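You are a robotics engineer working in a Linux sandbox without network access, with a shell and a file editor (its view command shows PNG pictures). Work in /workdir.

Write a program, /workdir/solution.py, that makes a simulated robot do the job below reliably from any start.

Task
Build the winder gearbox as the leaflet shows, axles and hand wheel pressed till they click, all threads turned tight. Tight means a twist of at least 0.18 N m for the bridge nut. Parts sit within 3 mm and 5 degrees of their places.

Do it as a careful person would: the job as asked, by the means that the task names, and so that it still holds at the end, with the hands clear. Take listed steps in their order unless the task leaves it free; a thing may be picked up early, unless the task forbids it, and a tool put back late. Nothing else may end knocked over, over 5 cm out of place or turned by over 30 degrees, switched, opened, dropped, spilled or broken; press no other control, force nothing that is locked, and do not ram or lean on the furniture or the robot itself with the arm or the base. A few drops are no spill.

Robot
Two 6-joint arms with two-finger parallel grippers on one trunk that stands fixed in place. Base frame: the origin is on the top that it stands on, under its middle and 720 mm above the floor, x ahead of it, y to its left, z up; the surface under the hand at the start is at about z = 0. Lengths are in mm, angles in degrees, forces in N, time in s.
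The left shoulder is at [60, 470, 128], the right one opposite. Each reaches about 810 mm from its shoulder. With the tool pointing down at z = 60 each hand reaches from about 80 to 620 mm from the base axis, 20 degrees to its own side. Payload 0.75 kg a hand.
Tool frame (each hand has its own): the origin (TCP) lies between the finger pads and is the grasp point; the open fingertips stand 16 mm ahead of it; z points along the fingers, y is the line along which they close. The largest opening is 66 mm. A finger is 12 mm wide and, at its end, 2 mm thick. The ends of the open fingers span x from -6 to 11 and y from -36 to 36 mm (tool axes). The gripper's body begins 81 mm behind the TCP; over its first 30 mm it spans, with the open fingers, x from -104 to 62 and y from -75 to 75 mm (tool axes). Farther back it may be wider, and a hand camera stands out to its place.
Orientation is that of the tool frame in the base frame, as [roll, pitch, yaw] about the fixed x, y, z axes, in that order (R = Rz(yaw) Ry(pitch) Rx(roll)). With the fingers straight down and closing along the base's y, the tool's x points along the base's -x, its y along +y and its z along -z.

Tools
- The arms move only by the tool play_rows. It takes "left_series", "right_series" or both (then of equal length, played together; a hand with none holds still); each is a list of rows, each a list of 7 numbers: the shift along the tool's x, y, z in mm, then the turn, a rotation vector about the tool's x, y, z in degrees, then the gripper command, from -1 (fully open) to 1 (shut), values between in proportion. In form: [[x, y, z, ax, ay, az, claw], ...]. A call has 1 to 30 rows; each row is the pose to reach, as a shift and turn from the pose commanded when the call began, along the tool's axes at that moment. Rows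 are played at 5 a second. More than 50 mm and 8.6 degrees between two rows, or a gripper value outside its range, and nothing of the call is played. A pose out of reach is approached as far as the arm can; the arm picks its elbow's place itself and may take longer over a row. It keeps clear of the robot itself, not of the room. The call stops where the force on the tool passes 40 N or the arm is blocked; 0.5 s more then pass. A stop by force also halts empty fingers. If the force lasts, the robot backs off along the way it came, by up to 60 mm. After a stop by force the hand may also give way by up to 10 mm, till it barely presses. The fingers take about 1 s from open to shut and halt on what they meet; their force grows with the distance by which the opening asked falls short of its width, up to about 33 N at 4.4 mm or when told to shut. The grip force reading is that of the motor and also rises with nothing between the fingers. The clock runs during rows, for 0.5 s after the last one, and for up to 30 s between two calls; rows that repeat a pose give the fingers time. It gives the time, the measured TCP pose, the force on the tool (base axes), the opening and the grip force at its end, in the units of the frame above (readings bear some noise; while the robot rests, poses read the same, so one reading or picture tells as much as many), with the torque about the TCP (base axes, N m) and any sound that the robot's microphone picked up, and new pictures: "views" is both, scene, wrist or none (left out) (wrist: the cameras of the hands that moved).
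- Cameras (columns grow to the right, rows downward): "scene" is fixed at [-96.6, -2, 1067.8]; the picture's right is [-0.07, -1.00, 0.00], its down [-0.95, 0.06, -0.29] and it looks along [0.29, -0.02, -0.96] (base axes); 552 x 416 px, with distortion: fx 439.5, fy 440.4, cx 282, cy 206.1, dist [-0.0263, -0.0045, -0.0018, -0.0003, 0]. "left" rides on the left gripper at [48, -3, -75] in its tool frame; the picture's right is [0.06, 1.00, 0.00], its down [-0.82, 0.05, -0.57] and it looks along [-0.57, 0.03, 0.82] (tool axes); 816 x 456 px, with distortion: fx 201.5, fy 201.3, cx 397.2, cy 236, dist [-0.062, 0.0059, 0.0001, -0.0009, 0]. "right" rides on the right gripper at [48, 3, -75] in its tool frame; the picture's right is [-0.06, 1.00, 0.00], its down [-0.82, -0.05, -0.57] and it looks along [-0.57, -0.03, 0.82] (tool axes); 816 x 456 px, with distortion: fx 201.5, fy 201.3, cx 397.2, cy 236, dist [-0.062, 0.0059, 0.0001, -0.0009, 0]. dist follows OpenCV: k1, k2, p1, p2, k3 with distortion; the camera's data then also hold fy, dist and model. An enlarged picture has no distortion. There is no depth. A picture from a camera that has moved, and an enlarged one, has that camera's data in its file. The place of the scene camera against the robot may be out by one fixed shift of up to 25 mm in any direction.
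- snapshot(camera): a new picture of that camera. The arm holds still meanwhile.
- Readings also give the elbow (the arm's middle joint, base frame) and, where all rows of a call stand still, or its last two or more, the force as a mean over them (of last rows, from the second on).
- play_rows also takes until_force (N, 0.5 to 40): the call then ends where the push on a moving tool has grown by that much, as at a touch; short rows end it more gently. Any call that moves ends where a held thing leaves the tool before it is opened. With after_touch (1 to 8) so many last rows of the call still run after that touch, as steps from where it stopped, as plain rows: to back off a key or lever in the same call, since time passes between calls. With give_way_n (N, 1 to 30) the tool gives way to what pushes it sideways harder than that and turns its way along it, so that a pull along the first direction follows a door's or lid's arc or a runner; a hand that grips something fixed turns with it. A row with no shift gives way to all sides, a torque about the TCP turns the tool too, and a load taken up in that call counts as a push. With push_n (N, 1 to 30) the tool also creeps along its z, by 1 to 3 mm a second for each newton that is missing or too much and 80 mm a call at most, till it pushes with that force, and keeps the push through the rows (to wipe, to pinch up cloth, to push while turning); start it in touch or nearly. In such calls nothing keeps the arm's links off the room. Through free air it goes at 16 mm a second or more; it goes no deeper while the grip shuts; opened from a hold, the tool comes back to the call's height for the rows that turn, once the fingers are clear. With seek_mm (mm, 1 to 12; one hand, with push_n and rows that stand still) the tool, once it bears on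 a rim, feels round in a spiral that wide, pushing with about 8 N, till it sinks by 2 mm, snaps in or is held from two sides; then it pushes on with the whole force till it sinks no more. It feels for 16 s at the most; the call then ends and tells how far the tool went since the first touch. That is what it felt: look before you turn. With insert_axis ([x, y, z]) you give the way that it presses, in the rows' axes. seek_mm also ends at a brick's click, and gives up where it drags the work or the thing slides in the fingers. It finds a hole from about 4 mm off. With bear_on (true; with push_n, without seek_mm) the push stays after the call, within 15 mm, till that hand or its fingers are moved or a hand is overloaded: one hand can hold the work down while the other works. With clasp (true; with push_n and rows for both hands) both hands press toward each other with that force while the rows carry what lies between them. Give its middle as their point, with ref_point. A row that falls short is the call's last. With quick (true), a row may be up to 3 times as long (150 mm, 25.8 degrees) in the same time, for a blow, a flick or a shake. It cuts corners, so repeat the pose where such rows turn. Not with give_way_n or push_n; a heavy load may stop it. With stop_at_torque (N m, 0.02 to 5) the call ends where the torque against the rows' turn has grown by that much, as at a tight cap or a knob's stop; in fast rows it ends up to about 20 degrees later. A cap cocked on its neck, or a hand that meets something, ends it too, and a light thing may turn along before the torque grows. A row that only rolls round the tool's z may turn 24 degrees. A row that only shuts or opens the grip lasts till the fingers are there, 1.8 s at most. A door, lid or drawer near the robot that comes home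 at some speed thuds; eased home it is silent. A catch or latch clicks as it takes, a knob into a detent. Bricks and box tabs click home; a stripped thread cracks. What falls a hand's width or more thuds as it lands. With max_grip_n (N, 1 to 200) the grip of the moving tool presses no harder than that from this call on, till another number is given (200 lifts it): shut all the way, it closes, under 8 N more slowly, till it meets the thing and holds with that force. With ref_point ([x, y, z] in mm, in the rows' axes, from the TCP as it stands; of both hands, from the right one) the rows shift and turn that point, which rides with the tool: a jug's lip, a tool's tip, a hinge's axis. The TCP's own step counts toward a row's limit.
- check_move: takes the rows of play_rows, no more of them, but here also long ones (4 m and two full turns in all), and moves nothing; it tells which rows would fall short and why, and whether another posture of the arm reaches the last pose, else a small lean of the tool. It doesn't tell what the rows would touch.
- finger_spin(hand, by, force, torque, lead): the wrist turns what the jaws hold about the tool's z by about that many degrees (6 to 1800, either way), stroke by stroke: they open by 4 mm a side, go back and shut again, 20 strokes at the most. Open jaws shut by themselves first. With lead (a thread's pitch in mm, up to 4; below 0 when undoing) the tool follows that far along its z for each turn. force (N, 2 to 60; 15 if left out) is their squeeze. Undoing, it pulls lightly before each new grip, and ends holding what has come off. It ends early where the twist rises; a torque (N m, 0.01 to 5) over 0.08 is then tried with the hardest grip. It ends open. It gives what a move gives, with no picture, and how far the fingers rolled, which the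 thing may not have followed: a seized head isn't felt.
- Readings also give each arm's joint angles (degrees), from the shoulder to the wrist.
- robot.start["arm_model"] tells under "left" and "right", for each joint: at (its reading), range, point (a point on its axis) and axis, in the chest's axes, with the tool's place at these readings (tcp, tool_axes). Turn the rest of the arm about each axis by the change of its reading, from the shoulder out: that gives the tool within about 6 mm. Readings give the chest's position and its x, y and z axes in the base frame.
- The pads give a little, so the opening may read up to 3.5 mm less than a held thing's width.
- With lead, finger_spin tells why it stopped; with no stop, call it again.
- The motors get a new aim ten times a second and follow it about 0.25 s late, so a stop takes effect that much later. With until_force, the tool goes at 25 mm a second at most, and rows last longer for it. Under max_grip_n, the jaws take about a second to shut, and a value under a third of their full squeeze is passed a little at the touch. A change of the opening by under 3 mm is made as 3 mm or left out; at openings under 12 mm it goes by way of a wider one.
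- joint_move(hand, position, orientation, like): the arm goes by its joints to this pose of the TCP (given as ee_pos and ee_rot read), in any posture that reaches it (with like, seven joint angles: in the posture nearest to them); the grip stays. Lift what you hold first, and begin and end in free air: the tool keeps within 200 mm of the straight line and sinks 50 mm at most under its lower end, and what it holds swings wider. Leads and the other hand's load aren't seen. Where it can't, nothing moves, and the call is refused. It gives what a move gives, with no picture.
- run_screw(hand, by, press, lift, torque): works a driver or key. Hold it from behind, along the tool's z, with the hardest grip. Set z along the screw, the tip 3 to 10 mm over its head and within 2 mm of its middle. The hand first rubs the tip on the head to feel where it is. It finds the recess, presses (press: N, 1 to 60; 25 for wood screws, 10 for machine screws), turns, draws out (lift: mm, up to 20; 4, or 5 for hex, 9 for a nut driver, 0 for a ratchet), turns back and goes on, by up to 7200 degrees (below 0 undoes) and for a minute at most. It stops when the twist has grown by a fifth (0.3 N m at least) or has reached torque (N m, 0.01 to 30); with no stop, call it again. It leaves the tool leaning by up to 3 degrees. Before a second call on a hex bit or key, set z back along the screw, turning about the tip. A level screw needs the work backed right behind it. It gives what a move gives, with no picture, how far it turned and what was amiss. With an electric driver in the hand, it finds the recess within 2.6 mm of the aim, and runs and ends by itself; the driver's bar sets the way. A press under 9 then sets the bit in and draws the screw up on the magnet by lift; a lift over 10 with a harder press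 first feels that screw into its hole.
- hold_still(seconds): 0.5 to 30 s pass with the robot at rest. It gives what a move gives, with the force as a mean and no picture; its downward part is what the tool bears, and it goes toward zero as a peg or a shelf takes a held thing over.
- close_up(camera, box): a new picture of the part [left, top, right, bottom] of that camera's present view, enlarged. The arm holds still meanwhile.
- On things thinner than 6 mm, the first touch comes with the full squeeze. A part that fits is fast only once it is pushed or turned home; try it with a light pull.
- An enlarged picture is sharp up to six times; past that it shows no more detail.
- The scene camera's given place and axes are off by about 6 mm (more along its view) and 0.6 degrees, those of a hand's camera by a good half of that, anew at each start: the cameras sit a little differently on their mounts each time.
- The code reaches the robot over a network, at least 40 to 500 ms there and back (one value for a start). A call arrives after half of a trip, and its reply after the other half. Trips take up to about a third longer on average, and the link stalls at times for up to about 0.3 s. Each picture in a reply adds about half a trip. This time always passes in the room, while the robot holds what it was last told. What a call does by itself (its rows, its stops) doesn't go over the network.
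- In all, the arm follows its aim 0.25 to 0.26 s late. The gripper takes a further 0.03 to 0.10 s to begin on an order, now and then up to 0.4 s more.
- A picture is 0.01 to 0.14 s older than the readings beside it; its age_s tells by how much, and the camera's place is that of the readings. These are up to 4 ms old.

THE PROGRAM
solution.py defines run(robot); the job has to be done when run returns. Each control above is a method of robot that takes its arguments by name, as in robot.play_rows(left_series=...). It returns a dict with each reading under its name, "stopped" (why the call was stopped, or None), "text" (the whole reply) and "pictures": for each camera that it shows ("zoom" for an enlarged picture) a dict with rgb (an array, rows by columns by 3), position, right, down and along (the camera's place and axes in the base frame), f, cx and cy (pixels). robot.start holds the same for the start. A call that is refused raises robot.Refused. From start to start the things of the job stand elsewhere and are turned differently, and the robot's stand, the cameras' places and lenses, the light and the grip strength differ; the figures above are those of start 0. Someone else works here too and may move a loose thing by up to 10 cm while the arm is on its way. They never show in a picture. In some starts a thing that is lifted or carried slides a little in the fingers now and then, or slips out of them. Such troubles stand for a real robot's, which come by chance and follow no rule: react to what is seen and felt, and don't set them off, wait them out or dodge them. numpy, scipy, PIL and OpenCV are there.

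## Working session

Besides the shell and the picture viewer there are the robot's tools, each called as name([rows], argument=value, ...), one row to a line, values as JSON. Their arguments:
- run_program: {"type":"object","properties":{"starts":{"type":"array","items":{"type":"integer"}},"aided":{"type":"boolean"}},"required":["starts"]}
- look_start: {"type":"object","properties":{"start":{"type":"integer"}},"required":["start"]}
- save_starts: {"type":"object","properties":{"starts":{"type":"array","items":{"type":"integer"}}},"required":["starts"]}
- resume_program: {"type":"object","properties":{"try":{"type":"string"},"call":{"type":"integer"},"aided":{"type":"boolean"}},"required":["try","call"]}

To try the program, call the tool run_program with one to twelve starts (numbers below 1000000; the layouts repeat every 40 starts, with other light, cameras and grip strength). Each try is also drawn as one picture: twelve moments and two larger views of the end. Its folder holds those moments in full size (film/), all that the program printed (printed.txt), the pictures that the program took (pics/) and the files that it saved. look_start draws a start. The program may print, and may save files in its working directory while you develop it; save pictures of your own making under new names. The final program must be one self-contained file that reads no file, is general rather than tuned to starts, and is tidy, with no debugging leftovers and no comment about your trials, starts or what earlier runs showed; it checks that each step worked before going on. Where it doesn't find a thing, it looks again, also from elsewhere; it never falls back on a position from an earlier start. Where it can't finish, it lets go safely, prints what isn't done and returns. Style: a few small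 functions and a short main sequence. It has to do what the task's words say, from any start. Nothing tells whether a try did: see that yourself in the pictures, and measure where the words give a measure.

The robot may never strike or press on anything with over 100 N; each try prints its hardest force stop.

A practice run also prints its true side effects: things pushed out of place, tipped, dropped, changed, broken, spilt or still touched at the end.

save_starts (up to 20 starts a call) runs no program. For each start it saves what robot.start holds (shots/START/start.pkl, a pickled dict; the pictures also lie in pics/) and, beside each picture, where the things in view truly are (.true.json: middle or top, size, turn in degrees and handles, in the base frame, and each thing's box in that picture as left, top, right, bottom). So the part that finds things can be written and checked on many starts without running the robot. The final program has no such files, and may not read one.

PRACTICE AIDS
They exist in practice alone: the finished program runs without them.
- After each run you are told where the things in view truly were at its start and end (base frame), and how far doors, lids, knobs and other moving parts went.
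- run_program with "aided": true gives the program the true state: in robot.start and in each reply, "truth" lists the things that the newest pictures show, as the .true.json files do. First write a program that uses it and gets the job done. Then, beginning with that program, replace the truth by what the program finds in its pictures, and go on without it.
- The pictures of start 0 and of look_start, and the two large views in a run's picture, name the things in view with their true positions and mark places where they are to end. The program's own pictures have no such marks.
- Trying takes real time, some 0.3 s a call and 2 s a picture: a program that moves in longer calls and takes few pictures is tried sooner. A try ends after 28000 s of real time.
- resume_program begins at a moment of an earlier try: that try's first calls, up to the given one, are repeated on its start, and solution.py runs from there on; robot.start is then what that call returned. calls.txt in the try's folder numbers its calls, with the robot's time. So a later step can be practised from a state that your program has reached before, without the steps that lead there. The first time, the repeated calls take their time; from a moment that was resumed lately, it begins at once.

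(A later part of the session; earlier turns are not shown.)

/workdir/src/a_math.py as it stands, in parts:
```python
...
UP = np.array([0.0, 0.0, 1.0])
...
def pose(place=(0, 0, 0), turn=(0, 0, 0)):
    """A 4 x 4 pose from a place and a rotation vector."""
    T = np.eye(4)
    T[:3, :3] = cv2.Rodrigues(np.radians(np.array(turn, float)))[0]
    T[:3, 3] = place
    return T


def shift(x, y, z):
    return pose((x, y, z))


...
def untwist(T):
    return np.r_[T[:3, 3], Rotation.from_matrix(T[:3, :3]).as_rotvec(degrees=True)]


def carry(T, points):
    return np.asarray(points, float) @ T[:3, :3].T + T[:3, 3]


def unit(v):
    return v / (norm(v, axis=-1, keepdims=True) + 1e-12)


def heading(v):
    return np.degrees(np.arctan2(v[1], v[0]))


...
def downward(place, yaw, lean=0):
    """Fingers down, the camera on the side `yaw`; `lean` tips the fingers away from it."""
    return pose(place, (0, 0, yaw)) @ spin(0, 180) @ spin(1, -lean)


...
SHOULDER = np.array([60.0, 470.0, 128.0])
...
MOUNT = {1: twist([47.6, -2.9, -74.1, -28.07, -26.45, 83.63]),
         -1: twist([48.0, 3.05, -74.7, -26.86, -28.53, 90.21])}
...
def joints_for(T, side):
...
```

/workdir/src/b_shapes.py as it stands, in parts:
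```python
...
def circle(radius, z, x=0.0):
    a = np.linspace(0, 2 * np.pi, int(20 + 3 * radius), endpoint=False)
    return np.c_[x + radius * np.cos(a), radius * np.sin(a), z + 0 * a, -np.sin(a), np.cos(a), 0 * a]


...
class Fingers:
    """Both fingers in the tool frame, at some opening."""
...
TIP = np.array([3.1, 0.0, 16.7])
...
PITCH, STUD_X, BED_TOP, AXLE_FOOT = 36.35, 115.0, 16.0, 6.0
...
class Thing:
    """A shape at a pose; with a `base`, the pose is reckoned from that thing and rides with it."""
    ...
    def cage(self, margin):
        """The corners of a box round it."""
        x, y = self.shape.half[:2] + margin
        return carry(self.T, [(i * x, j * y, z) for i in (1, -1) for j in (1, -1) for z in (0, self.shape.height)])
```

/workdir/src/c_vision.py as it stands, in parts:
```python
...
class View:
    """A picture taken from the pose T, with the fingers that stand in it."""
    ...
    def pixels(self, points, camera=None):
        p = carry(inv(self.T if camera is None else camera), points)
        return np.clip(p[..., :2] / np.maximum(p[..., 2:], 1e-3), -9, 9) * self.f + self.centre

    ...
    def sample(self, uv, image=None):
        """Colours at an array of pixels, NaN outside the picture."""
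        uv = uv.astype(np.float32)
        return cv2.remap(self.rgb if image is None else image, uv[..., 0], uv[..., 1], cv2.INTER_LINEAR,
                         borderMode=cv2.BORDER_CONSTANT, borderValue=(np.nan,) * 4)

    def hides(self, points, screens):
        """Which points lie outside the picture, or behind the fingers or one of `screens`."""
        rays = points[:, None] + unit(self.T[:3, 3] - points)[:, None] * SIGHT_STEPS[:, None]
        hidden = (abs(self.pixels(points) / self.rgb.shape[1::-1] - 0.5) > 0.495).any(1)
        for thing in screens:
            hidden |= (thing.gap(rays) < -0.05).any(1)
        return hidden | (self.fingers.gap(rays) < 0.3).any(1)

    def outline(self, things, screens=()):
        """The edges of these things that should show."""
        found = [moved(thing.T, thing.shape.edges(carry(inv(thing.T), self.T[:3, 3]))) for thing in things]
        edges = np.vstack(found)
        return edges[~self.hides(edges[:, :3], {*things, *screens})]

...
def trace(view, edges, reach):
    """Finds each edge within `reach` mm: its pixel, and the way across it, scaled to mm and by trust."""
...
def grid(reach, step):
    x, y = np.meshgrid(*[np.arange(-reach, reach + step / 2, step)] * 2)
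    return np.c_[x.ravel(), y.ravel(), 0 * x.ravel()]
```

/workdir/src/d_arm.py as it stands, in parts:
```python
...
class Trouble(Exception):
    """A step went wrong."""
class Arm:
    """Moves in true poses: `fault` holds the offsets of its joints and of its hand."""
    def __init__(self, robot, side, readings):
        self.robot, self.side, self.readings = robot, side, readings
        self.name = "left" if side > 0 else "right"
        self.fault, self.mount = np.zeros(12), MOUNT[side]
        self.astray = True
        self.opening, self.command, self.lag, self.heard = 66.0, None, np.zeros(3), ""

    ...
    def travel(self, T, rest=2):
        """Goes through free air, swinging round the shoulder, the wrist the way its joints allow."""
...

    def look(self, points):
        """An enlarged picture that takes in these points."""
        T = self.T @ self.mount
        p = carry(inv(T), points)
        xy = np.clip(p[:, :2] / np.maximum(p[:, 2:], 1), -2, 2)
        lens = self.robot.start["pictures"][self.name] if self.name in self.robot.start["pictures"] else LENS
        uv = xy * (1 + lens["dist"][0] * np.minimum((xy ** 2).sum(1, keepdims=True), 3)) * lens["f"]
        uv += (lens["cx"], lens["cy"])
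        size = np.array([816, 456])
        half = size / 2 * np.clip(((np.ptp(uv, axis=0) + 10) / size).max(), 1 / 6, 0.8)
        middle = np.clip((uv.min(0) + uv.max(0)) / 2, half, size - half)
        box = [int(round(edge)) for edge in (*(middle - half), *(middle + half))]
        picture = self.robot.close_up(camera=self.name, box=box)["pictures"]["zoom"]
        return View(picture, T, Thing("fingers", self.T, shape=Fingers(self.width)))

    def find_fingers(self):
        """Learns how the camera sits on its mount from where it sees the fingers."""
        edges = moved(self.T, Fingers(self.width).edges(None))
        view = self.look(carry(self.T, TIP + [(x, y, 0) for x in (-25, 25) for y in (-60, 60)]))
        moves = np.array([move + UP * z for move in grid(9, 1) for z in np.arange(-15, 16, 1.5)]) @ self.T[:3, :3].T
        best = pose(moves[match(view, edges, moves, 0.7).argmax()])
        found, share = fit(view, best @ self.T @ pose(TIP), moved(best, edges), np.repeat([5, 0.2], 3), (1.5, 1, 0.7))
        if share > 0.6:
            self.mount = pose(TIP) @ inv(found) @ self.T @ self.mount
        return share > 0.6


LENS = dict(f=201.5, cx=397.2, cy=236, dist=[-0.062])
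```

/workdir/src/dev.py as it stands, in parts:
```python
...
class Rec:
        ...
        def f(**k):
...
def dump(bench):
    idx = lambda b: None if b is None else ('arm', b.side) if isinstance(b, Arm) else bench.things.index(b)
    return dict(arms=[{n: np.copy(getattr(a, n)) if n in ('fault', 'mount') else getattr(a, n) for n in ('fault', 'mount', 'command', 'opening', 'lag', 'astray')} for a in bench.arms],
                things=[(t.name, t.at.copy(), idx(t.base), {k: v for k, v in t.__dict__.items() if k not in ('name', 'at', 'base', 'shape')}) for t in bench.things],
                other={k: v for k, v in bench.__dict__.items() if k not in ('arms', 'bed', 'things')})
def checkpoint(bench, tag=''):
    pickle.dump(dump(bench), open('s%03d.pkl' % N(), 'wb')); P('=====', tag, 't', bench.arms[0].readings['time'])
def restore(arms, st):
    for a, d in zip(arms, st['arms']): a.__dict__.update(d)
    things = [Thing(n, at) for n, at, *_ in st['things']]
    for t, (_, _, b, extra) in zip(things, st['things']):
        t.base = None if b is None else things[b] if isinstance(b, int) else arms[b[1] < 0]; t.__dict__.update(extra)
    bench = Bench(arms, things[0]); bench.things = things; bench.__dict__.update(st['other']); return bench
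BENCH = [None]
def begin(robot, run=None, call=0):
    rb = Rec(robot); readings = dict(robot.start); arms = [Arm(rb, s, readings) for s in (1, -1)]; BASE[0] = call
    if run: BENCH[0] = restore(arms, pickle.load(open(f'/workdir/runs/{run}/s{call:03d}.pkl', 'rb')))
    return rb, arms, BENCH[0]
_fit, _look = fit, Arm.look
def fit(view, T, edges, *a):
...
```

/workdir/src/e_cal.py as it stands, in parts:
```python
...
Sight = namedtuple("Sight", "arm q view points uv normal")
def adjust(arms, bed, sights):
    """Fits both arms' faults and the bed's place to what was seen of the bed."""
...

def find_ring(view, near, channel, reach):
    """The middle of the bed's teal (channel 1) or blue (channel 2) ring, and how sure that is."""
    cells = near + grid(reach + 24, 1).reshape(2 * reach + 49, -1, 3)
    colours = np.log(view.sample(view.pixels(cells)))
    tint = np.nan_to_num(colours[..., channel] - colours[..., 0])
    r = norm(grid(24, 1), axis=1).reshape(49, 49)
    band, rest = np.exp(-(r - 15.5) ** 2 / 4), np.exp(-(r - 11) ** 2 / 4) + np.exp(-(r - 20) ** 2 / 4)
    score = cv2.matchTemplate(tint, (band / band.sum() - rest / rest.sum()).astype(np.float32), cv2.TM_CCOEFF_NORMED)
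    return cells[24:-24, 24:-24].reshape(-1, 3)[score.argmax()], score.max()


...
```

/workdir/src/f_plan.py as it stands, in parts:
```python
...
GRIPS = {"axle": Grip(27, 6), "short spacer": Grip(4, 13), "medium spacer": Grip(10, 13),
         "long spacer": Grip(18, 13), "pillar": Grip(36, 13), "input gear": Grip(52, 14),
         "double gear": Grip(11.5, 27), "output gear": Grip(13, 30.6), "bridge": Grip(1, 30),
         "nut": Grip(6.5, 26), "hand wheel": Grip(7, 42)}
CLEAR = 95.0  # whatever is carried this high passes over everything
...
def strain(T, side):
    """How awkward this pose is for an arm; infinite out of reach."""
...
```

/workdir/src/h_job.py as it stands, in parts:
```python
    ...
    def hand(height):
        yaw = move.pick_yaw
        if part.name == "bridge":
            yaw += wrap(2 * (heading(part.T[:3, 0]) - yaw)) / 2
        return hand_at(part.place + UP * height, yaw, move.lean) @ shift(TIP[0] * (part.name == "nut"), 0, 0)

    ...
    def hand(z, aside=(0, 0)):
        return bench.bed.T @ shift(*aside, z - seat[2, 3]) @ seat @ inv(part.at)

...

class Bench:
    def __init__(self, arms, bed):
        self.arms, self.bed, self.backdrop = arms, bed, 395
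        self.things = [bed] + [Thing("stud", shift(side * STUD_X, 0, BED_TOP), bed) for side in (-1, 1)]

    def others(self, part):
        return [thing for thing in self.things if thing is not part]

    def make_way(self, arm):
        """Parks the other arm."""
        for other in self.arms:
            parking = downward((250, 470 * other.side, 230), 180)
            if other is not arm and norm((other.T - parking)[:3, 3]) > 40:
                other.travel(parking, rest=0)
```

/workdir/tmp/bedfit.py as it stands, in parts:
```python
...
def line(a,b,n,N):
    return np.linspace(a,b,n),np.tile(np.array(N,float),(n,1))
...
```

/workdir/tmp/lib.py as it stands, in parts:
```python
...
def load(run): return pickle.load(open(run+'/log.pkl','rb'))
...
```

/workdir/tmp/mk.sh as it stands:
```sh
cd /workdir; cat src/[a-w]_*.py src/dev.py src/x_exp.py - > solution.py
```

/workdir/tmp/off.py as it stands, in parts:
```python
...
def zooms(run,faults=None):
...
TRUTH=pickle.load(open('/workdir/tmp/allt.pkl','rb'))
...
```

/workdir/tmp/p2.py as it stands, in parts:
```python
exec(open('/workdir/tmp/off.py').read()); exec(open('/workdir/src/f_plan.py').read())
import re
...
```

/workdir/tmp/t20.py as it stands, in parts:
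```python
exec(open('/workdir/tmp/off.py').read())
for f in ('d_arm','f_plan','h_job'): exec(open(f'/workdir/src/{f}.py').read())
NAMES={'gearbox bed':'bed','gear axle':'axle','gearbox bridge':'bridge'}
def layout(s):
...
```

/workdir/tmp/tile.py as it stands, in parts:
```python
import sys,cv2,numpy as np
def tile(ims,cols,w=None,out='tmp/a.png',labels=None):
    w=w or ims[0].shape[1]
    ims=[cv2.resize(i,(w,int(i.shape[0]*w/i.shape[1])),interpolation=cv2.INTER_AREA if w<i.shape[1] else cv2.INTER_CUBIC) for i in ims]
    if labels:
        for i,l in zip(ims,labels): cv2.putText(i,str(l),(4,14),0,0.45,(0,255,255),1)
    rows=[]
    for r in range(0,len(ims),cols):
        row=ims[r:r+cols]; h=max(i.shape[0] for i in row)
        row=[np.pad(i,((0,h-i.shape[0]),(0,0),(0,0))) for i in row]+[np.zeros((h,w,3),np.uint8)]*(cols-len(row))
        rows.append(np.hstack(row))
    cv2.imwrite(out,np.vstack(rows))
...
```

```bash
cd /workdir; cat > tmp/t30.py <<'EOF'
exec(open('/workdir/tmp/off.py').read())
exec(open('/workdir/src/f_plan.py').read())
import collections
D=collections.defaultdict(list)
for s,L in TRUTH.items():
    for t in L: D[t['name']].append([*t['centre'],t['yaw']])
print(TRUTH[0][0])
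for n,v in D.items():
    v=np.array(v); print(n,len(v),v.min(0),v.max(0))
im=np.full((600,1400,3),255,np.uint8)
col={'gearbox bed':(100,100,100),'double gear':(0,128,255),'output gear':(255,0,0),'input gear':(128,128,0),'hand wheel':(200,200,0),'pillar':(0,180,200),'gearbox bridge':(0,0,255),'gear axle':(0,0,0),'bridge nut':(255,0,255)}
for n,v in D.items():
    for x,y,*_ in v: cv2.circle(im,(int(700-y),int(550-x)),4,col.get(n,(0,200,0)),-1)
for y in range(-600,601,100): cv2.line(im,(700-y,0),(700-y,600),(220,220,220)); cv2.putText(im,str(y),(700-y,590),0,.4,(0,0,0))
for x in range(0,501,100): cv2.line(im,(0,550-x),(1400,550-x),(220,220,220)); cv2.putText(im,str(x),(0,550-x),0,.4,(0,0,0))
cv2.imwrite('tmp/a.png',im)
for z in (235,270,300):
  for p in ((170,60),(300,60),(170,130),(300,130),(170,330),(200,330),(300,330)):
    T=downward((*p,z),180); print(z,p,strain(T,1),joints_for(T,1))
EOF
python3 tmp/t30.py; python3 -c "
import pickle
for s in (0,1,2,3,4,5,17,33):
    d=pickle.load(open(f'/workdir/shots/{s}/start.pkl','rb')); print(s,d['left_ee_pos'],d['left_ee_rot'],d['right_ee_pos'],d['right_ee_rot'],d['chest position'],d['chest axes'][0],{k:(round(v,1) if isinstance(v,float) else v) for k,v in d['pictures']['left'].items() if k in('f','cx','cy','dist')})
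print(d['arm_model']['left'])"
```

```text
{'name': 'gearbox bed', 'centre': [213.0, 36.0, 39.0], 'size': [260.0, 76.0, 78.0], 'yaw': -102.0, 'tilt': 0, 'foot_top_z': [0.0, 78.0], 'box': [422, -20, 696, 118]}
gearbox bed 40 [ 115. -175.   39. -148.] [312.  54.  39. 144.]
short spacer 39 [  66.   -3.    4. -148.] [396. 442.   4. 179.]
medium spacer 40 [  65.  -95.    9. -179.] [387. 448.   9. 178.]
long spacer 39 [  63.  -70.   13. -179.] [358. 456.  13. 166.]
input gear 40 [  67. -594.   34. -179.] [408. -85.  34. 177.]
double gear 120 [  10. -595.    9. -170.] [400. -13.   9. 178.]
output gear 40 [ 100. -589.   10. -173.] [ 402. -174.   10.  176.]
pillar 79 [  54.  -87.   24. -176.] [415. 504.  24. 179.]
gearbox bridge 40 [ 287. -128.   15. -100.] [403. 104.  15. -74.]
gear axle 163 [ 275.   82.   38. -103.] [407. 434.  38. -71.]
235 (170, 60) 0.46464844978844444 [-74.98  12.97  71.71   0.    95.32 -74.98]
235 (300, 60) 0.4697736661678281 [-59.66  25.    53.43   0.   101.57 -59.66]
235 (170, 130) 0.42928799585385674 [-72.07  -0.49  89.31  -0.    91.18 -72.07]
235 (300, 130) 0.2480257950577362 [-54.78  11.2   74.19   0.    94.6  -54.78]
235 (170, 330) 0.22212174835647874 [-51.84 -34.58 119.67   0.    94.9  -51.84]
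235 (200, 330) 0.16735537190082633 [-45.   -30.68 117.22  -0.    93.45 -45.  ]
235 (300, 330) 0.07565718924219789 [-30.26 -15.46 105.16   0.    90.3  -30.26]
270 (170, 60) 0.46464844978844444 [-74.98  14.2   63.17   0.   102.63 -74.98]
270 (300, 60) 1.7533778916799796 [-59.66  28.08  41.38  -0.   110.54 -59.66]
270 (170, 130) 0.42928799585385674 [-72.07   0.05  81.95   0.    98.   -72.07]
270 (300, 130) 0.2480257950577362 [-54.78  12.3   65.9    0.   101.8  -54.78]
270 (170, 330) 0.22212174835647874 [-51.84 -33.62 112.35   0.   101.28 -51.84]
270 (200, 330) 0.16735537190082633 [-45.   -29.9  109.97   0.    99.93 -45.  ]
270 (300, 330) 0.07565718924219789 [-30.26 -15.05  98.07   0.    96.97 -30.26]
300 (170, 60) 0.6010983879913816 [-74.98  16.32  54.08   0.   109.6  -74.98]
300 (300, 60) inf [-59.66  35.26  22.2    0.   122.54 -59.66]
300 (170, 130) 0.4292879958538566 [-72.07   1.22  74.69   0.   104.09 -72.07]
300 (300, 130) 0.26239905472827924 [-54.78  14.21  57.2    0.   108.58 -54.78]
300 (170, 330) 0.22212174835647874 [-51.84 -32.26 105.6    0.   106.65 -51.84]
300 (200, 330) 0.16735537190082633 [-45.   -28.66 103.26   0.   105.4  -45.  ]
300 (300, 330) 0.07565718924219789 [-30.26 -14.08  91.35   0.   102.73 -30.26]
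0 [330.9, 123.9, 225.8] [179.1, -0.7, 179.8] [327.7, -129.4, 225.3] [-179.0, -0.7, -179.5] [0.0, -0.1, 128.1] [1.0, 0.0004, 0.0] {'f': 201.5, 'cx': 397.2, 'cy': 236.0, 'dist': array([-0.062 ,  0.0059,  0.0001, -0.0009,  0.    ])}
1 [320.4, 150.2, 225.8] [179.0, -0.8, 179.8] [322.7, -140.0, 225.2] [-179.0, -0.8, -179.6] [-0.1, 0.2, 127.9] [1.0, 0.0, 0.0] {'f': 201.5, 'cx': 397.2, 'cy': 236.0, 'dist': array([-0.062 ,  0.0059,  0.0001, -0.0009,  0.    ])}
2 [322.2, 144.3, 226.0] [179.1, -0.7, 179.7] [313.9, -161.9, 226.4] [-179.1, -0.7, -179.6] [-0.2, -0.1, 128.2] [1.0, 0.0, 0.0] {'f': 201.5, 'cx': 397.2, 'cy': 236.0, 'dist': array([-0.062 ,  0.0059,  0.0001, -0.0009,  0.    ])}
3 [396.0, 470.8, 261.2] [-179.9, -0.9, 179.9] [410.4, -406.6, 267.2] [-179.8, -1.1, -180.0] [0.1, -0.0, 127.9] [1.0, 0.0, 0.0] {'f': 201.5, 'cx': 397.2, 'cy': 236.0, 'dist': array([-0.062 ,  0.0059,  0.0001, -0.0009,  0.    ])}
4 [276.9, 82.3, 271.1] [178.8, -0.7, 179.7] [305.0, -178.1, 278.0] [-179.1, -0.8, -179.7] [0.0, 0.0, 127.9] [1.0, 0.0, 0.0] {'f': 201.5, 'cx': 397.2, 'cy': 236.0, 'dist': array([-0.062 ,  0.0059,  0.0001, -0.0009,  0.    ])}
5 [317.8, 154.1, 225.7] [179.0, -0.8, 179.7] [337.8, -96.9, 225.0] [-179.0, -0.9, -179.6] [-0.1, 0.0, 128.0] [1.0, 0.0004, 0.0] {'f': 201.5, 'cx': 397.2, 'cy': 236.0, 'dist': array([-0.062 ,  0.0059,  0.0001, -0.0009,  0.    ])}
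17 [274.4, 91.2, 281.6] [178.9, -0.6, 179.6] [303.3, -181.9, 266.2] [-179.0, -0.6, -179.8] [-0.0, 0.1, 128.0] [1.0, 0.0, 0.0] {'f': 201.5, 'cx': 397.2, 'cy': 236.0, 'dist': array([-0.062 ,  0.0059,  0.0001, -0.0009,  0.    ])}
33 [335.8, 106.9, 225.0] [178.9, -0.8, 179.7] [297.7, -189.4, 266.1] [-179.3, -0.8, -179.6] [0.0, -0.0, 127.9] [1.0, 0.0004, 0.0] {'f': 201.5, 'cx': 397.2, 'cy': 236.0, 'dist': array([-0.062 ,  0.0059,  0.0001, -0.0009,  0.    ])}
{'at': [52.78, 21.01, 0.0, 61.76, 0.04, 98.59, 52.36], 'range': [[-175.0, 175.0], [-104.0, 70.0], [0.0, 0.0], [2.0, 178.0], [-175.0, 175.0], [-105.0, 126.0], [-175.0, 175.0]], 'point': [[60.0, 470.0, -48.0], [60.0, 470.0, 0.0], [60.0, 470.0, 0.0], [158.7, 340.1, 258.8], [278.7, 182.1, 283.9], [338.7, 103.1, 296.5], [337.1, 105.0, 191.8]], 'axis': [[0.0, 0.0, -1.0], [0.7963, 0.6049, 0.0], [0.0, 0.0, 0.0], [0.7963, 0.6049, 0.0], [-0.6001, 0.79, -0.1259], [0.7963, 0.6048, -0.0007], [0.0149, -0.0185, 0.9997]], 'slides': [False, False, False, False, False, False, False], 'tcp': [335.8, 106.8, 96.8], 'tool_axes': [[-0.9999, 0.0064, 0.0142], [0.0067, 0.9998, 0.0184], [-0.0141, 0.0185, -0.9997]]}
```

View /workdir/tmp/a.png

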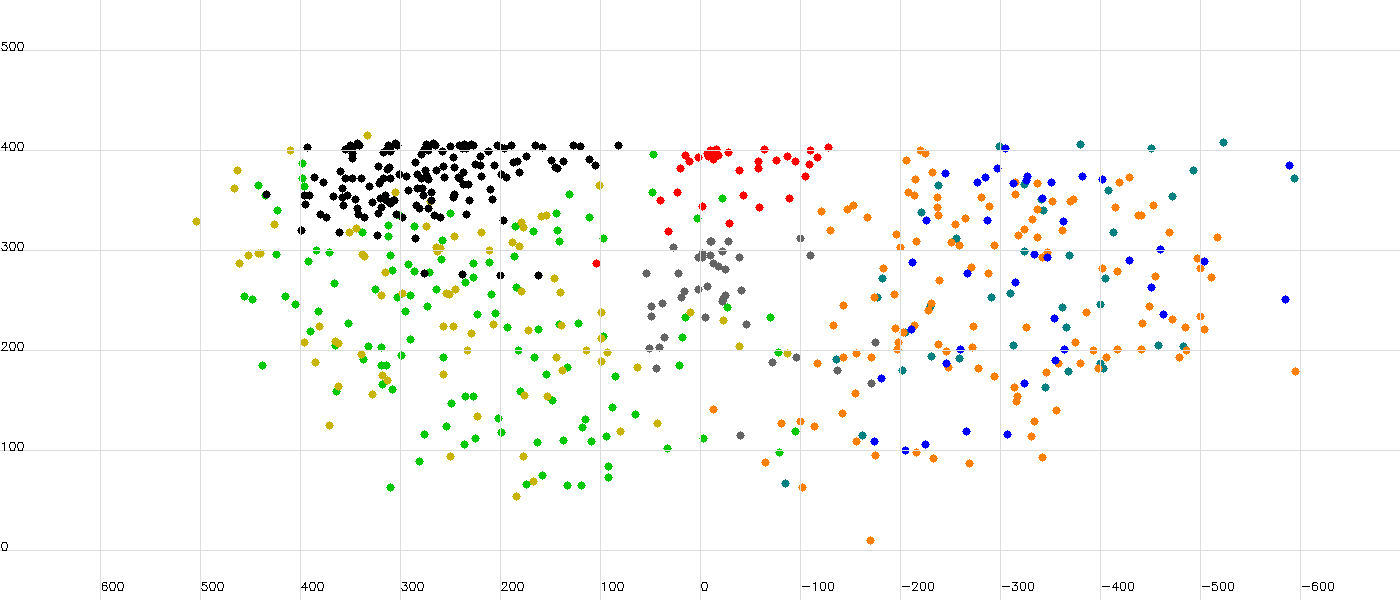

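```bash
cd /workdir; grep -l "find_fingers()" runs/*/solution.py; for r in $(grep -l "find_fingers()" runs/*/solution.py | tail -1); do awk '/^def run/,0' $r | head -50; cat $(dirname $r)/out.txt | head -30; done; python3 - <<'EOF'
import pickle
L=pickle.load(open('/workdir/runs/034_start0/log.pkl','rb'))
print(L[1][2]['text']); print(L[-3][2]['text']); print(L[-4][2]['text']); print(L[-1][2]['text']);print(L[-1][2].keys())
EOF
```

```text
runs/014_start0/solution.py
runs/014_start2/solution.py
runs/014_start21/solution.py
runs/014_start26/solution.py
def run(robot):
    rb,arms,st=begin(robot); L,R=arms
    try:
        t=robot.start['truth'][0]; bed=Thing('bed',pose((*t['centre'][:2],0),(0,0,t['yaw']))); studs=[Thing('stud',shift(s*STUD_X,0,14),bed) for s in (-1,1)]
        for A in arms:
            P('fingers',A.find_fingers(),untwist(A.mount@inv(MOUNT[A.side]))); A.jump(A.aim(downward((*A.T[:2,3],250),180)))
        R.travel(downward((280,-400,220),180))
        s=calibrate(arms,bed,studs); P(len(s),L.fault,R.fault,untwist(bed.T),t['centre'],t['yaw']); st['B']=bed.T; st['used']=[x.q for x in s]
    finally: save(**{**st,**store(arms)})
[1] fingers True [-2.49  0.55  4.03  0.    0.03 -0.07]
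[3] fingers True [ 1.57  1.01 -2.56  0.12  0.06 -0.21]
[31] 10 [ 0.31  0.07  0.05 -2.2  -0.52  2.64 -0.12  0.18  0.44 -0.09 -0.04  0.05] [ 0.45 -0.2   0.09 -1.91  0.96  1.53  0.44 -0.45  1.35 -0.34 -0.08  0.03] [253.42 -27.6    0.     0.     0.    96.78] [255.0, -25.0, 39.0] 97.00
time: 1369.5
left_ee_pos: [260.3, 462.4, 235.2]
left_ee_rot: [-178.7, 4.2, 179.8]
left_ft_force: [1.3, -0.7, 0.5]
left_moment: [-0.02, 0.07, -0.04]
left_gripper_width: 37.6
left_finger_force: 0.1
left_joint angles: [0.9, -32.9, 0.0, 118.7, 1.3, 90.1, 0.7]
left_elbow: [-52.8, 471.9, 411.8]
right_ee_pos: [257.7, -476.9, 232.1]
right_ee_rot: [-176.4, 2.1, 178.9]
right_ft_force: [5.7, 1.2, 3.7]
right_moment: [0.07, -0.07, -0.06]
right_gripper_width: 52.6
right_finger_force: 0.2
right_joint angles: [1.8, -32.1, 0.0, 118.7, -3.7, 91.5, 2.8]
right_elbow: [-49.1, -472.9, 414.0]
right joints allow a turn about the tool's z of: [170.0, -170.0]
chest position: [0.0, -0.1, 128.1]
chest axes: [[1.0, 0.0, 0.0], [0.0, 1.0, 0.0], [0.0, 0.0, 1.0]]
time: 1391.2
left_ee_pos: [222.4, 94.8, 113.2]
left_ee_rot: [-178.4, 4.4, 120.7]
left_ft_force: [1.6, -1.1, -5.1]
left_mean force: [0.97, -0.11, -4.89]
left_moment: [0.1, -0.09, -0.06]
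left_gripper_width: 0.0
left_finger_force: 26.6
left_joint angles: [66.1, 10.0, 0.0, 99.6, 1.2, 65.9, 6.3]
left_elbow: [105.1, 368.9, 413.3]
right_ee_pos: [255.4, -477.4, 231.2]
right_ee_rot: [-176.3, 1.9, 178.8]
right_ft_force: [2.7, 0.7, 0.4]
right_mean force: [2.83, 1.18, 0.89]
right_moment: [0.02, -0.06, -0.09]
right_gripper_width: 52.6
right_finger_force: 0.1
right_joint angles: [1.6, -32.4, 0.0, 119.1, -3.8, 91.6, 2.7]
right_elbow: [-49.9, -473.1, 412.9]
left joints allow a turn about the tool's z of: [180.0, -160.0]
chest position: [0.0, -0.1, 128.1]
chest axes: [[1.0, 0.0, 0.0], [0.0, 1.0, 0.0], [0.0, 0.0, 1.0]]
time: 1389.4
left_ee_pos: [220.6, 97.2, 107.5]
left_ee_rot: [-178.3, 3.6, 120.7]
left_ft_force: [-0.7, 2.6, 22.8]
left_mean force: [-0.23, 2.36, 23.2]
left_moment: [0.24, 0.01, -0.12]
left_gripper_width: 0.0
left_finger_force: 25.6
left_joint angles: [66.1, 10.3, 0.0, 100.4, 1.4, 65.7, 6.1]
left_elbow: [105.0, 367.9, 413.0]
right_ee_pos: [255.4, -477.5, 231.2]
right_ee_rot: [-176.3, 1.9, 178.8]
right_ft_force: [2.5, 0.4, 1.1]
right_mean force: [3.36, 0.74, 1.58]
right_moment: [0.07, -0.06, -0.08]
right_gripper_width: 52.6
right_finger_force: 0.1
right_joint angles: [1.7, -32.4, 0.0, 119.1, -3.8, 91.6, 2.7]
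right_elbow: [-49.9, -473.1, 412.9]
left joints allow a turn about the tool's z of: [180.0, -160.0]
chest position: [0.0, -0.1, 128.1]
chest axes: [[1.0, 0.0, 0.0002], [0.0, 1.0, 0.0001], [-0.0002, -0.0001, 1.0]]
heard: snap
1.85 times; it has an f, cx and cy of its own
dict_keys(['stopped', 'text', '1.85 times; it has an f, cx and cy of its own', 'truth'])
```

```bash
cd /workdir; cp -r src old/src_v3; python3 - <<'EOF'
s=open('src/d_arm.py').read()
old=s[s.index("    def look(self, points):"):s.index("    def find_fingers")]
new='''    def look(self, points=None):
        """An enlarged picture that takes in these points, or all that lies below the hand."""
        T, size = self.T @ self.mount, np.array([816, 456])
        uv = np.array([(198, 5), (596, 223)])
        if points is not None:
            p = carry(inv(T), points)
            xy = np.clip(p[:, :2] / np.maximum(p[:, 2:], 1), -2, 2)
            uv = xy * (1 + BARREL * np.minimum((xy ** 2).sum(1, keepdims=True), 3)) * FOCAL + CENTRE
        half = size / 2 * np.clip(((np.ptp(uv, axis=0) + 10) / size).max(), 1 / 6, 0.8)
        middle = np.clip((uv.min(0) + uv.max(0)) / 2, half, size - half)
        box = [int(round(edge)) for edge in (*(middle - half), *(middle + half))]
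        picture = self.robot.close_up(camera=self.name, box=box)["pictures"]["zoom"]
        return View(picture, T, Thing("fingers", self.T, shape=Fingers(self.width)))

'''
s=s.replace(old,new).replace('LENS = dict(f=201.5, cx=397.2, cy=236, dist=[-0.062])','FOCAL, CENTRE, BARREL = 201.5, (397.2, 236), -0.062')
open('src/d_arm.py','w').write(s)

s=open('src/e_cal.py').read()
s=s[:s.index("def find_ring")]+'''def find_rings(view):
    """The middles of the bed's teal and blue rings, or None."""
    ring = np.exp(-(RADII - 15.5) ** 2 / 4) - 0.5 * np.exp(-(RADII - 11) ** 2 / 4) - 0.5 * np.exp(-(RADII - 20) ** 2 / 4)
    colours = view.plan(BED_TOP)
    teal, blue = (peaks(resemblance(colours @ tint, ring), 5) for tint in ((-1, 1, 0), (-1, 0, 1)))
    score, *places = max(((min(a, b) - (norm(p - q) - 4 * PITCH) ** 2 / 1000, p, q) for (a, p), (b, q) in product(teal, blue)),
                         key=first)
    P('rings', score, places)
    return np.array(places) + UP * BED_TOP if score > 0.35 else None


def calibrate(bench):
    """Finds the bed, then looks at it from many postures to learn where the hands truly are."""
    bed, sights = bench.bed, []
    teal, blue = next((rings for rings in map(find_rings, bench.tour()) if rings is not None), (None, None))
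    if teal is None:
        raise Trouble("the bed is not to be seen")
    bed.at = pose((teal + blue) / 2 * [1, 1, 0], (0, 0, heading(blue - teal)))
    rings = np.array([(-2 * PITCH, 0, BED_TOP), (2 * PITCH, 0, BED_TOP)])
    for arm in bench.arms:
        bench.make_way(arm)
        for back, height, roll, lean in ((70, 200, 0, 0), (40, 150, 70, 0), (40, 150, -70, 0), (160, 130, 0, 25),
                                         (0, 210, 140 * arm.side, 0)):
            away = (bed.place - SHOULDER * [1, arm.side, 0]) * [1, 1, 0]
            place = bed.place - unit(away) * max(back, norm(away) - 500) + UP * height
            place[0] = min(place[0], 330)
            arm.travel(downward(place, heading(away) + 180 + roll, lean), rest=4)
            if not arm.fingers_seen:
                arm.find_fingers()
            view = arm.look(bed.cage(25))
            found = find_rings(view)
            if found is not None:
                scale = norm(found[0] - view.T[:3, 3]) / view.f[0]
                sights.append(Sight(arm, arm.q, view, rings.repeat(2, 0), view.pixels(found).repeat(2, 0),
                                    np.tile(np.eye(2), (2, 1)) * scale))
                adjust(bench.arms, bed, sights)
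    for reach in (2.5, 1.5, 1.0, 0.7):
        for i, s in enumerate(sights):
            edges = s.view.outline([bed], bench.things)
            sights[i] = Sight(*s[:3], carry(inv(bed.T), edges[:, :3]), *trace(s.view, edges, reach))
        adjust(bench.arms, bed, sights)
    return sights
'''
open('src/e_cal.py','w').write(s)

s=open('src/d_arm.py').read()
s=s.replace('''        if share > 0.6:
            self.mount = pose(TIP) @ inv(found) @ self.T @ self.mount
        return share > 0.6
''','''        if share > 0.6:
            self.mount, self.fingers_seen = pose(TIP) @ inv(found) @ self.T @ self.mount, True
''').replace("        self.astray = True\n        self.opening","        self.astray, self.fingers_seen = True, False\n        self.opening")
open('src/d_arm.py','w').write(s)

s=open('src/c_vision.py').read()
s=s.replace('''    def hides(self''','''    def plan(self, z):
        """The logarithms of the colours as a map of the table, for what lies at the height z."""
        cells = TABLE + UP * z
        colours = np.log(self.sample(self.pixels(cells)))
        return colours

    def hides(self''')
s+='''

CELL = 1.5
TABLE = np.stack(np.meshgrid(np.arange(-60, 480, CELL), np.arange(-700, 640, CELL), 0.0), -1)[:, :, 0]
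RADII = norm(grid(36, CELL), axis=1).reshape(49, 49)


def resemblance(field, pattern):
    """How like the pattern a map is round each cell, up to 1; NaN where the map has gaps."""
    weight = abs(pattern) / abs(pattern).sum()
    signs = np.sign(pattern) - (np.sign(pattern) * weight).sum()
    filled = np.nan_to_num(field)
    mean, square, alike, gaps = (cv2.filter2D(image, -1, kernel) for image, kernel in (
        (filled, weight), (filled ** 2, weight), (filled, weight * signs), (np.isnan(field) * 1.0, weight)))
    return np.where(gaps < 0.01, alike / np.sqrt(np.maximum(square - mean ** 2, 0) + 0.05 ** 2), np.nan)


def peaks(scores, count):
    """The highest summits of a map of the table, as (score, place)."""
    scores = np.nan_to_num(scores, nan=-1)
    summits = np.where(scores >= cv2.dilate(scores, np.ones((11, 11))), scores, -1).ravel()
    return [(summits[i], TABLE.reshape(-1, 3)[i]) for i in np.argsort(-summits)[:count]]


def first(pair):
    return pair[0]
'''
open('src/c_vision.py','w').write(s)

s=open('src/h_job.py').read()
s=s[:s.index("class Bench")]+'''class Bench:
    """The two arms and all that is known to stand on the table."""

    def __init__(self, robot):
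        readings = dict(robot.start)
        self.arms = [Arm(robot, side, readings) for side in (1, -1)]
        self.bed, self.backdrop = Thing("bed", np.eye(4)), 395
        self.things = [self.bed] + [Thing("stud", shift(side * STUD_X, 0, BED_TOP), self.bed) for side in (-1, 1)]

    def others(self, part):
        return [thing for thing in self.things if thing is not part]

    def make_way(self, arm):
        """Parks the other arm."""
        for other in self.arms:
            parking = downward((250, 470 * other.side, 230), 180)
            if other is not arm and norm((other.T - parking)[:3, 3]) > 40:
                other.travel(parking, rest=0)

    def tour(self):
        """Pictures of the whole table top, taken one after the other."""
        for arm in self.arms:
            self.make_way(arm)
            arm.opening = 66
            for x, y in ((320, 110), (160, 80), (170, 270), (320, 300), (300, 500)):
                arm.travel(downward((x, y * arm.side, 270), 180), rest=4)
                yield arm.look()
'''
open('src/h_job.py','w').write(s)

s=open('src/dev.py').read()
s=s.replace("for n in ('fault', 'mount', 'command', 'opening', 'lag', 'astray')}","for n in a.__dict__ if n not in ('robot', 'readings')}")
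s=s.replace("def restore(arms, st):\n","def restore(bench, st):\n    arms = bench.arms\n").replace("bench = Bench(arms, things[0]); bench.things = things;","bench.bed = things[0]; bench.things = things;")
s=s[:s.index("def begin")]+'''def begin(robot, run=None, call=0):
    rb = Rec(robot); BASE[0] = call; bench = BENCH[0] = Bench(rb)
    if run: restore(bench, pickle.load(open(f'/workdir/runs/{run}/s{call:03d}.pkl', 'rb')))
    return rb, bench.arms, bench
'''+s[s.index("_fit, _look"):].replace("def look(self, points):","def look(self, points=None):")
open('src/dev.py','w').write(s)
EOF
cat > tmp/t31.py <<'EOF'
exec(open('/workdir/tmp/off.py').read())
P=lambda *a:print(*a,end=' | ')
exec(open('/workdir/src/e_cal.py').read())
for s in (1,3,7,12,21,24,27,39):
    print('\n',s,TRUTH[s][0]['centre'],TRUTH[s][0]['yaw'])
    for i,v in enumerate(zooms(f'008_start{s}')):
        P=lambda a,sc,pl:print('  %.2f'%sc,(pl[0]+pl[1])[:2]/2,round(heading(pl[1]-pl[0])),round(norm(pl[1]-pl[0])),end='') if sc>0.1 else print(' -',end='')
        t=time.time(); find_rings(v)
print(time.time()-t)
EOF
python3 tmp/t31.py
```

```text
 1 [309.0, -28.0, 39.0] -91.0
  0.58 [320.25   5.75] -93 140  0.19 [ 276.   -280.75] 58 140 - -  0.15 [429.  210.5] -50 156  0.20 [247.5 338. ] -59 147  0.77 [308.25 -15.25] -93 146 - -  0.24 [ 349.5 -163. ] -65 158  0.20 [ 313.5  -430.75] 153 142  0.21 [ 277.5 -401.5] 58 146
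 3 [180.0, -137.0, 39.0] 144.0
  0.14 [ 398.25 -151.  ] 78 156  0.36 [ 193.5 -124. ] 150 143 -  0.17 [389.25 571.25] -86 137  0.21 [297.   524.75] -150 148  0.20 [246.75 569.  ] 77 144  0.35 [ 262.5 -241. ] -70 134  0.74 [ 178.5 -131.5] 147 143  0.83 [ 168.75 -132.25] 147 145  0.45 [ 252.75 -247.75] -73 146  0.16 [ 322.5 -268. ] 46 155  0.20 [ 249. -391.] 75 146
 7 [312.0, -100.0, 39.0] -96.0
  0.71 [ 316.5  -118.75] -92 152 - -  0.23 [390.75 530.  ] -84 139  0.21 [285.   535.25] -116 138  0.14 [252.75 560.  ] 93 138  0.76 [ 310.5  -115.75] -94 146 -  0.14 [ 195.75 -481.75] 125 153  0.76 [ 300.   -109.75] -94 143  0.14 [ 417.75 -208.75] -154 135  0.19 [ 220.5  -381.25] 179 147
 12 [203.0, 41.0, 39.0] -93.0
 -  0.82 [198.   33.5] -94 144  0.81 [198.75  30.5 ] -93 147  0.26 [394.5 176. ] 106 143  0.22 [435. 212.] -52 141 -  0.70 [222.   54.5] -96 142  0.77 [210.    55.25] -96 143  0.20 [178.5 -85. ] -123 150  0.27 [427.5 -64. ] -136 142  0.22 [ 348.  -287.5] -120 145 -
 21 [167.0, -171.0, 39.0] -148.0
 -  0.77 [ 157.5  -169.75] -148 149  0.22 [209.25 134.75] -99 144  0.28 [396.75 537.5 ] -88 144  0.23 [275.25 536.75] -119 139 -  0.27 [412.5  215.75] -75 141  0.69 [ 179.25 -189.25] -147 152  0.81 [ 170.25 -182.5 ] -146 146 - -  0.23 [ 259.5  -376.75] 58 147
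 24 [208.0, -175.0, 39.0] -100.0
  0.26 [291.75 -63.25] 27 143  0.69 [ 212.25 -166.  ] -100 140 -  0.26 [417.75 558.5 ] -88 150  0.20 [277.5 555.5] 61 141  0.19 [258.75 569.  ] 71 149  0.71 [ 231.75 -172.75] -97 140  0.72 [ 230.25 -159.25] -97 140  0.82 [ 220.5 -169. ] -96 145  0.64 [ 217.5 -194.5] -96 139 - -
 27 [247.0, 38.0, 39.0] -99.0
  0.74 [240.75  35.75] -98 147  0.65 [239.25  41.75] -98 147  0.62 [245.25  41.  ] -98 145  0.25 [414.75 232.25] -56 139  0.24 [346.5 336.5] -57 147 -  0.77 [255.75  35.  ] -100 143  0.75 [257.25  35.75] -100 148  0.71 [258.   30.5] -100 143  0.22 [ 291.75 -337.  ] 44 130  0.22 [ 282.75 -349.  ] 46 133  0.25 [ 270.75 -352.  ] 45 135
 39 [115.0, -40.0, 39.0] 83.0
  0.23 [388.5  107.75] 88 152  0.72 [135. -37.] 82 143 -  0.27 [393.75 119.  ] -76 145  0.23 [356.25 351.5 ] -88 144  0.23 [228. 371.] 12 147 -  0.76 [105. -37.] 85 147  0.23 [213. -61.] -47 140  0.26 [330.  -80.5] 25 140  0.16 [ 379.5  -334.75] -44 150  0.18 [ 285.75 -361.75] 76 1470.13442683219909668
```

```bash
cd /workdir; sed -i 's/if score > 0.35 else None/if score > 0.52 else None/' src/e_cal.py; sh tmp/mk.sh <<'EOF'
@guarded
def run(robot):
    rb, arms, bench = begin(robot)
    s = calibrate(bench); P(len(s), arms[0].fault, arms[1].fault, untwist(bench.bed.T), [untwist(a.mount @ inv(MOUNT[a.side])) for a in arms])
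    checkpoint(bench, 'calibrated')
    list(bench.tour())
EOF
```

```text
(no output)
```

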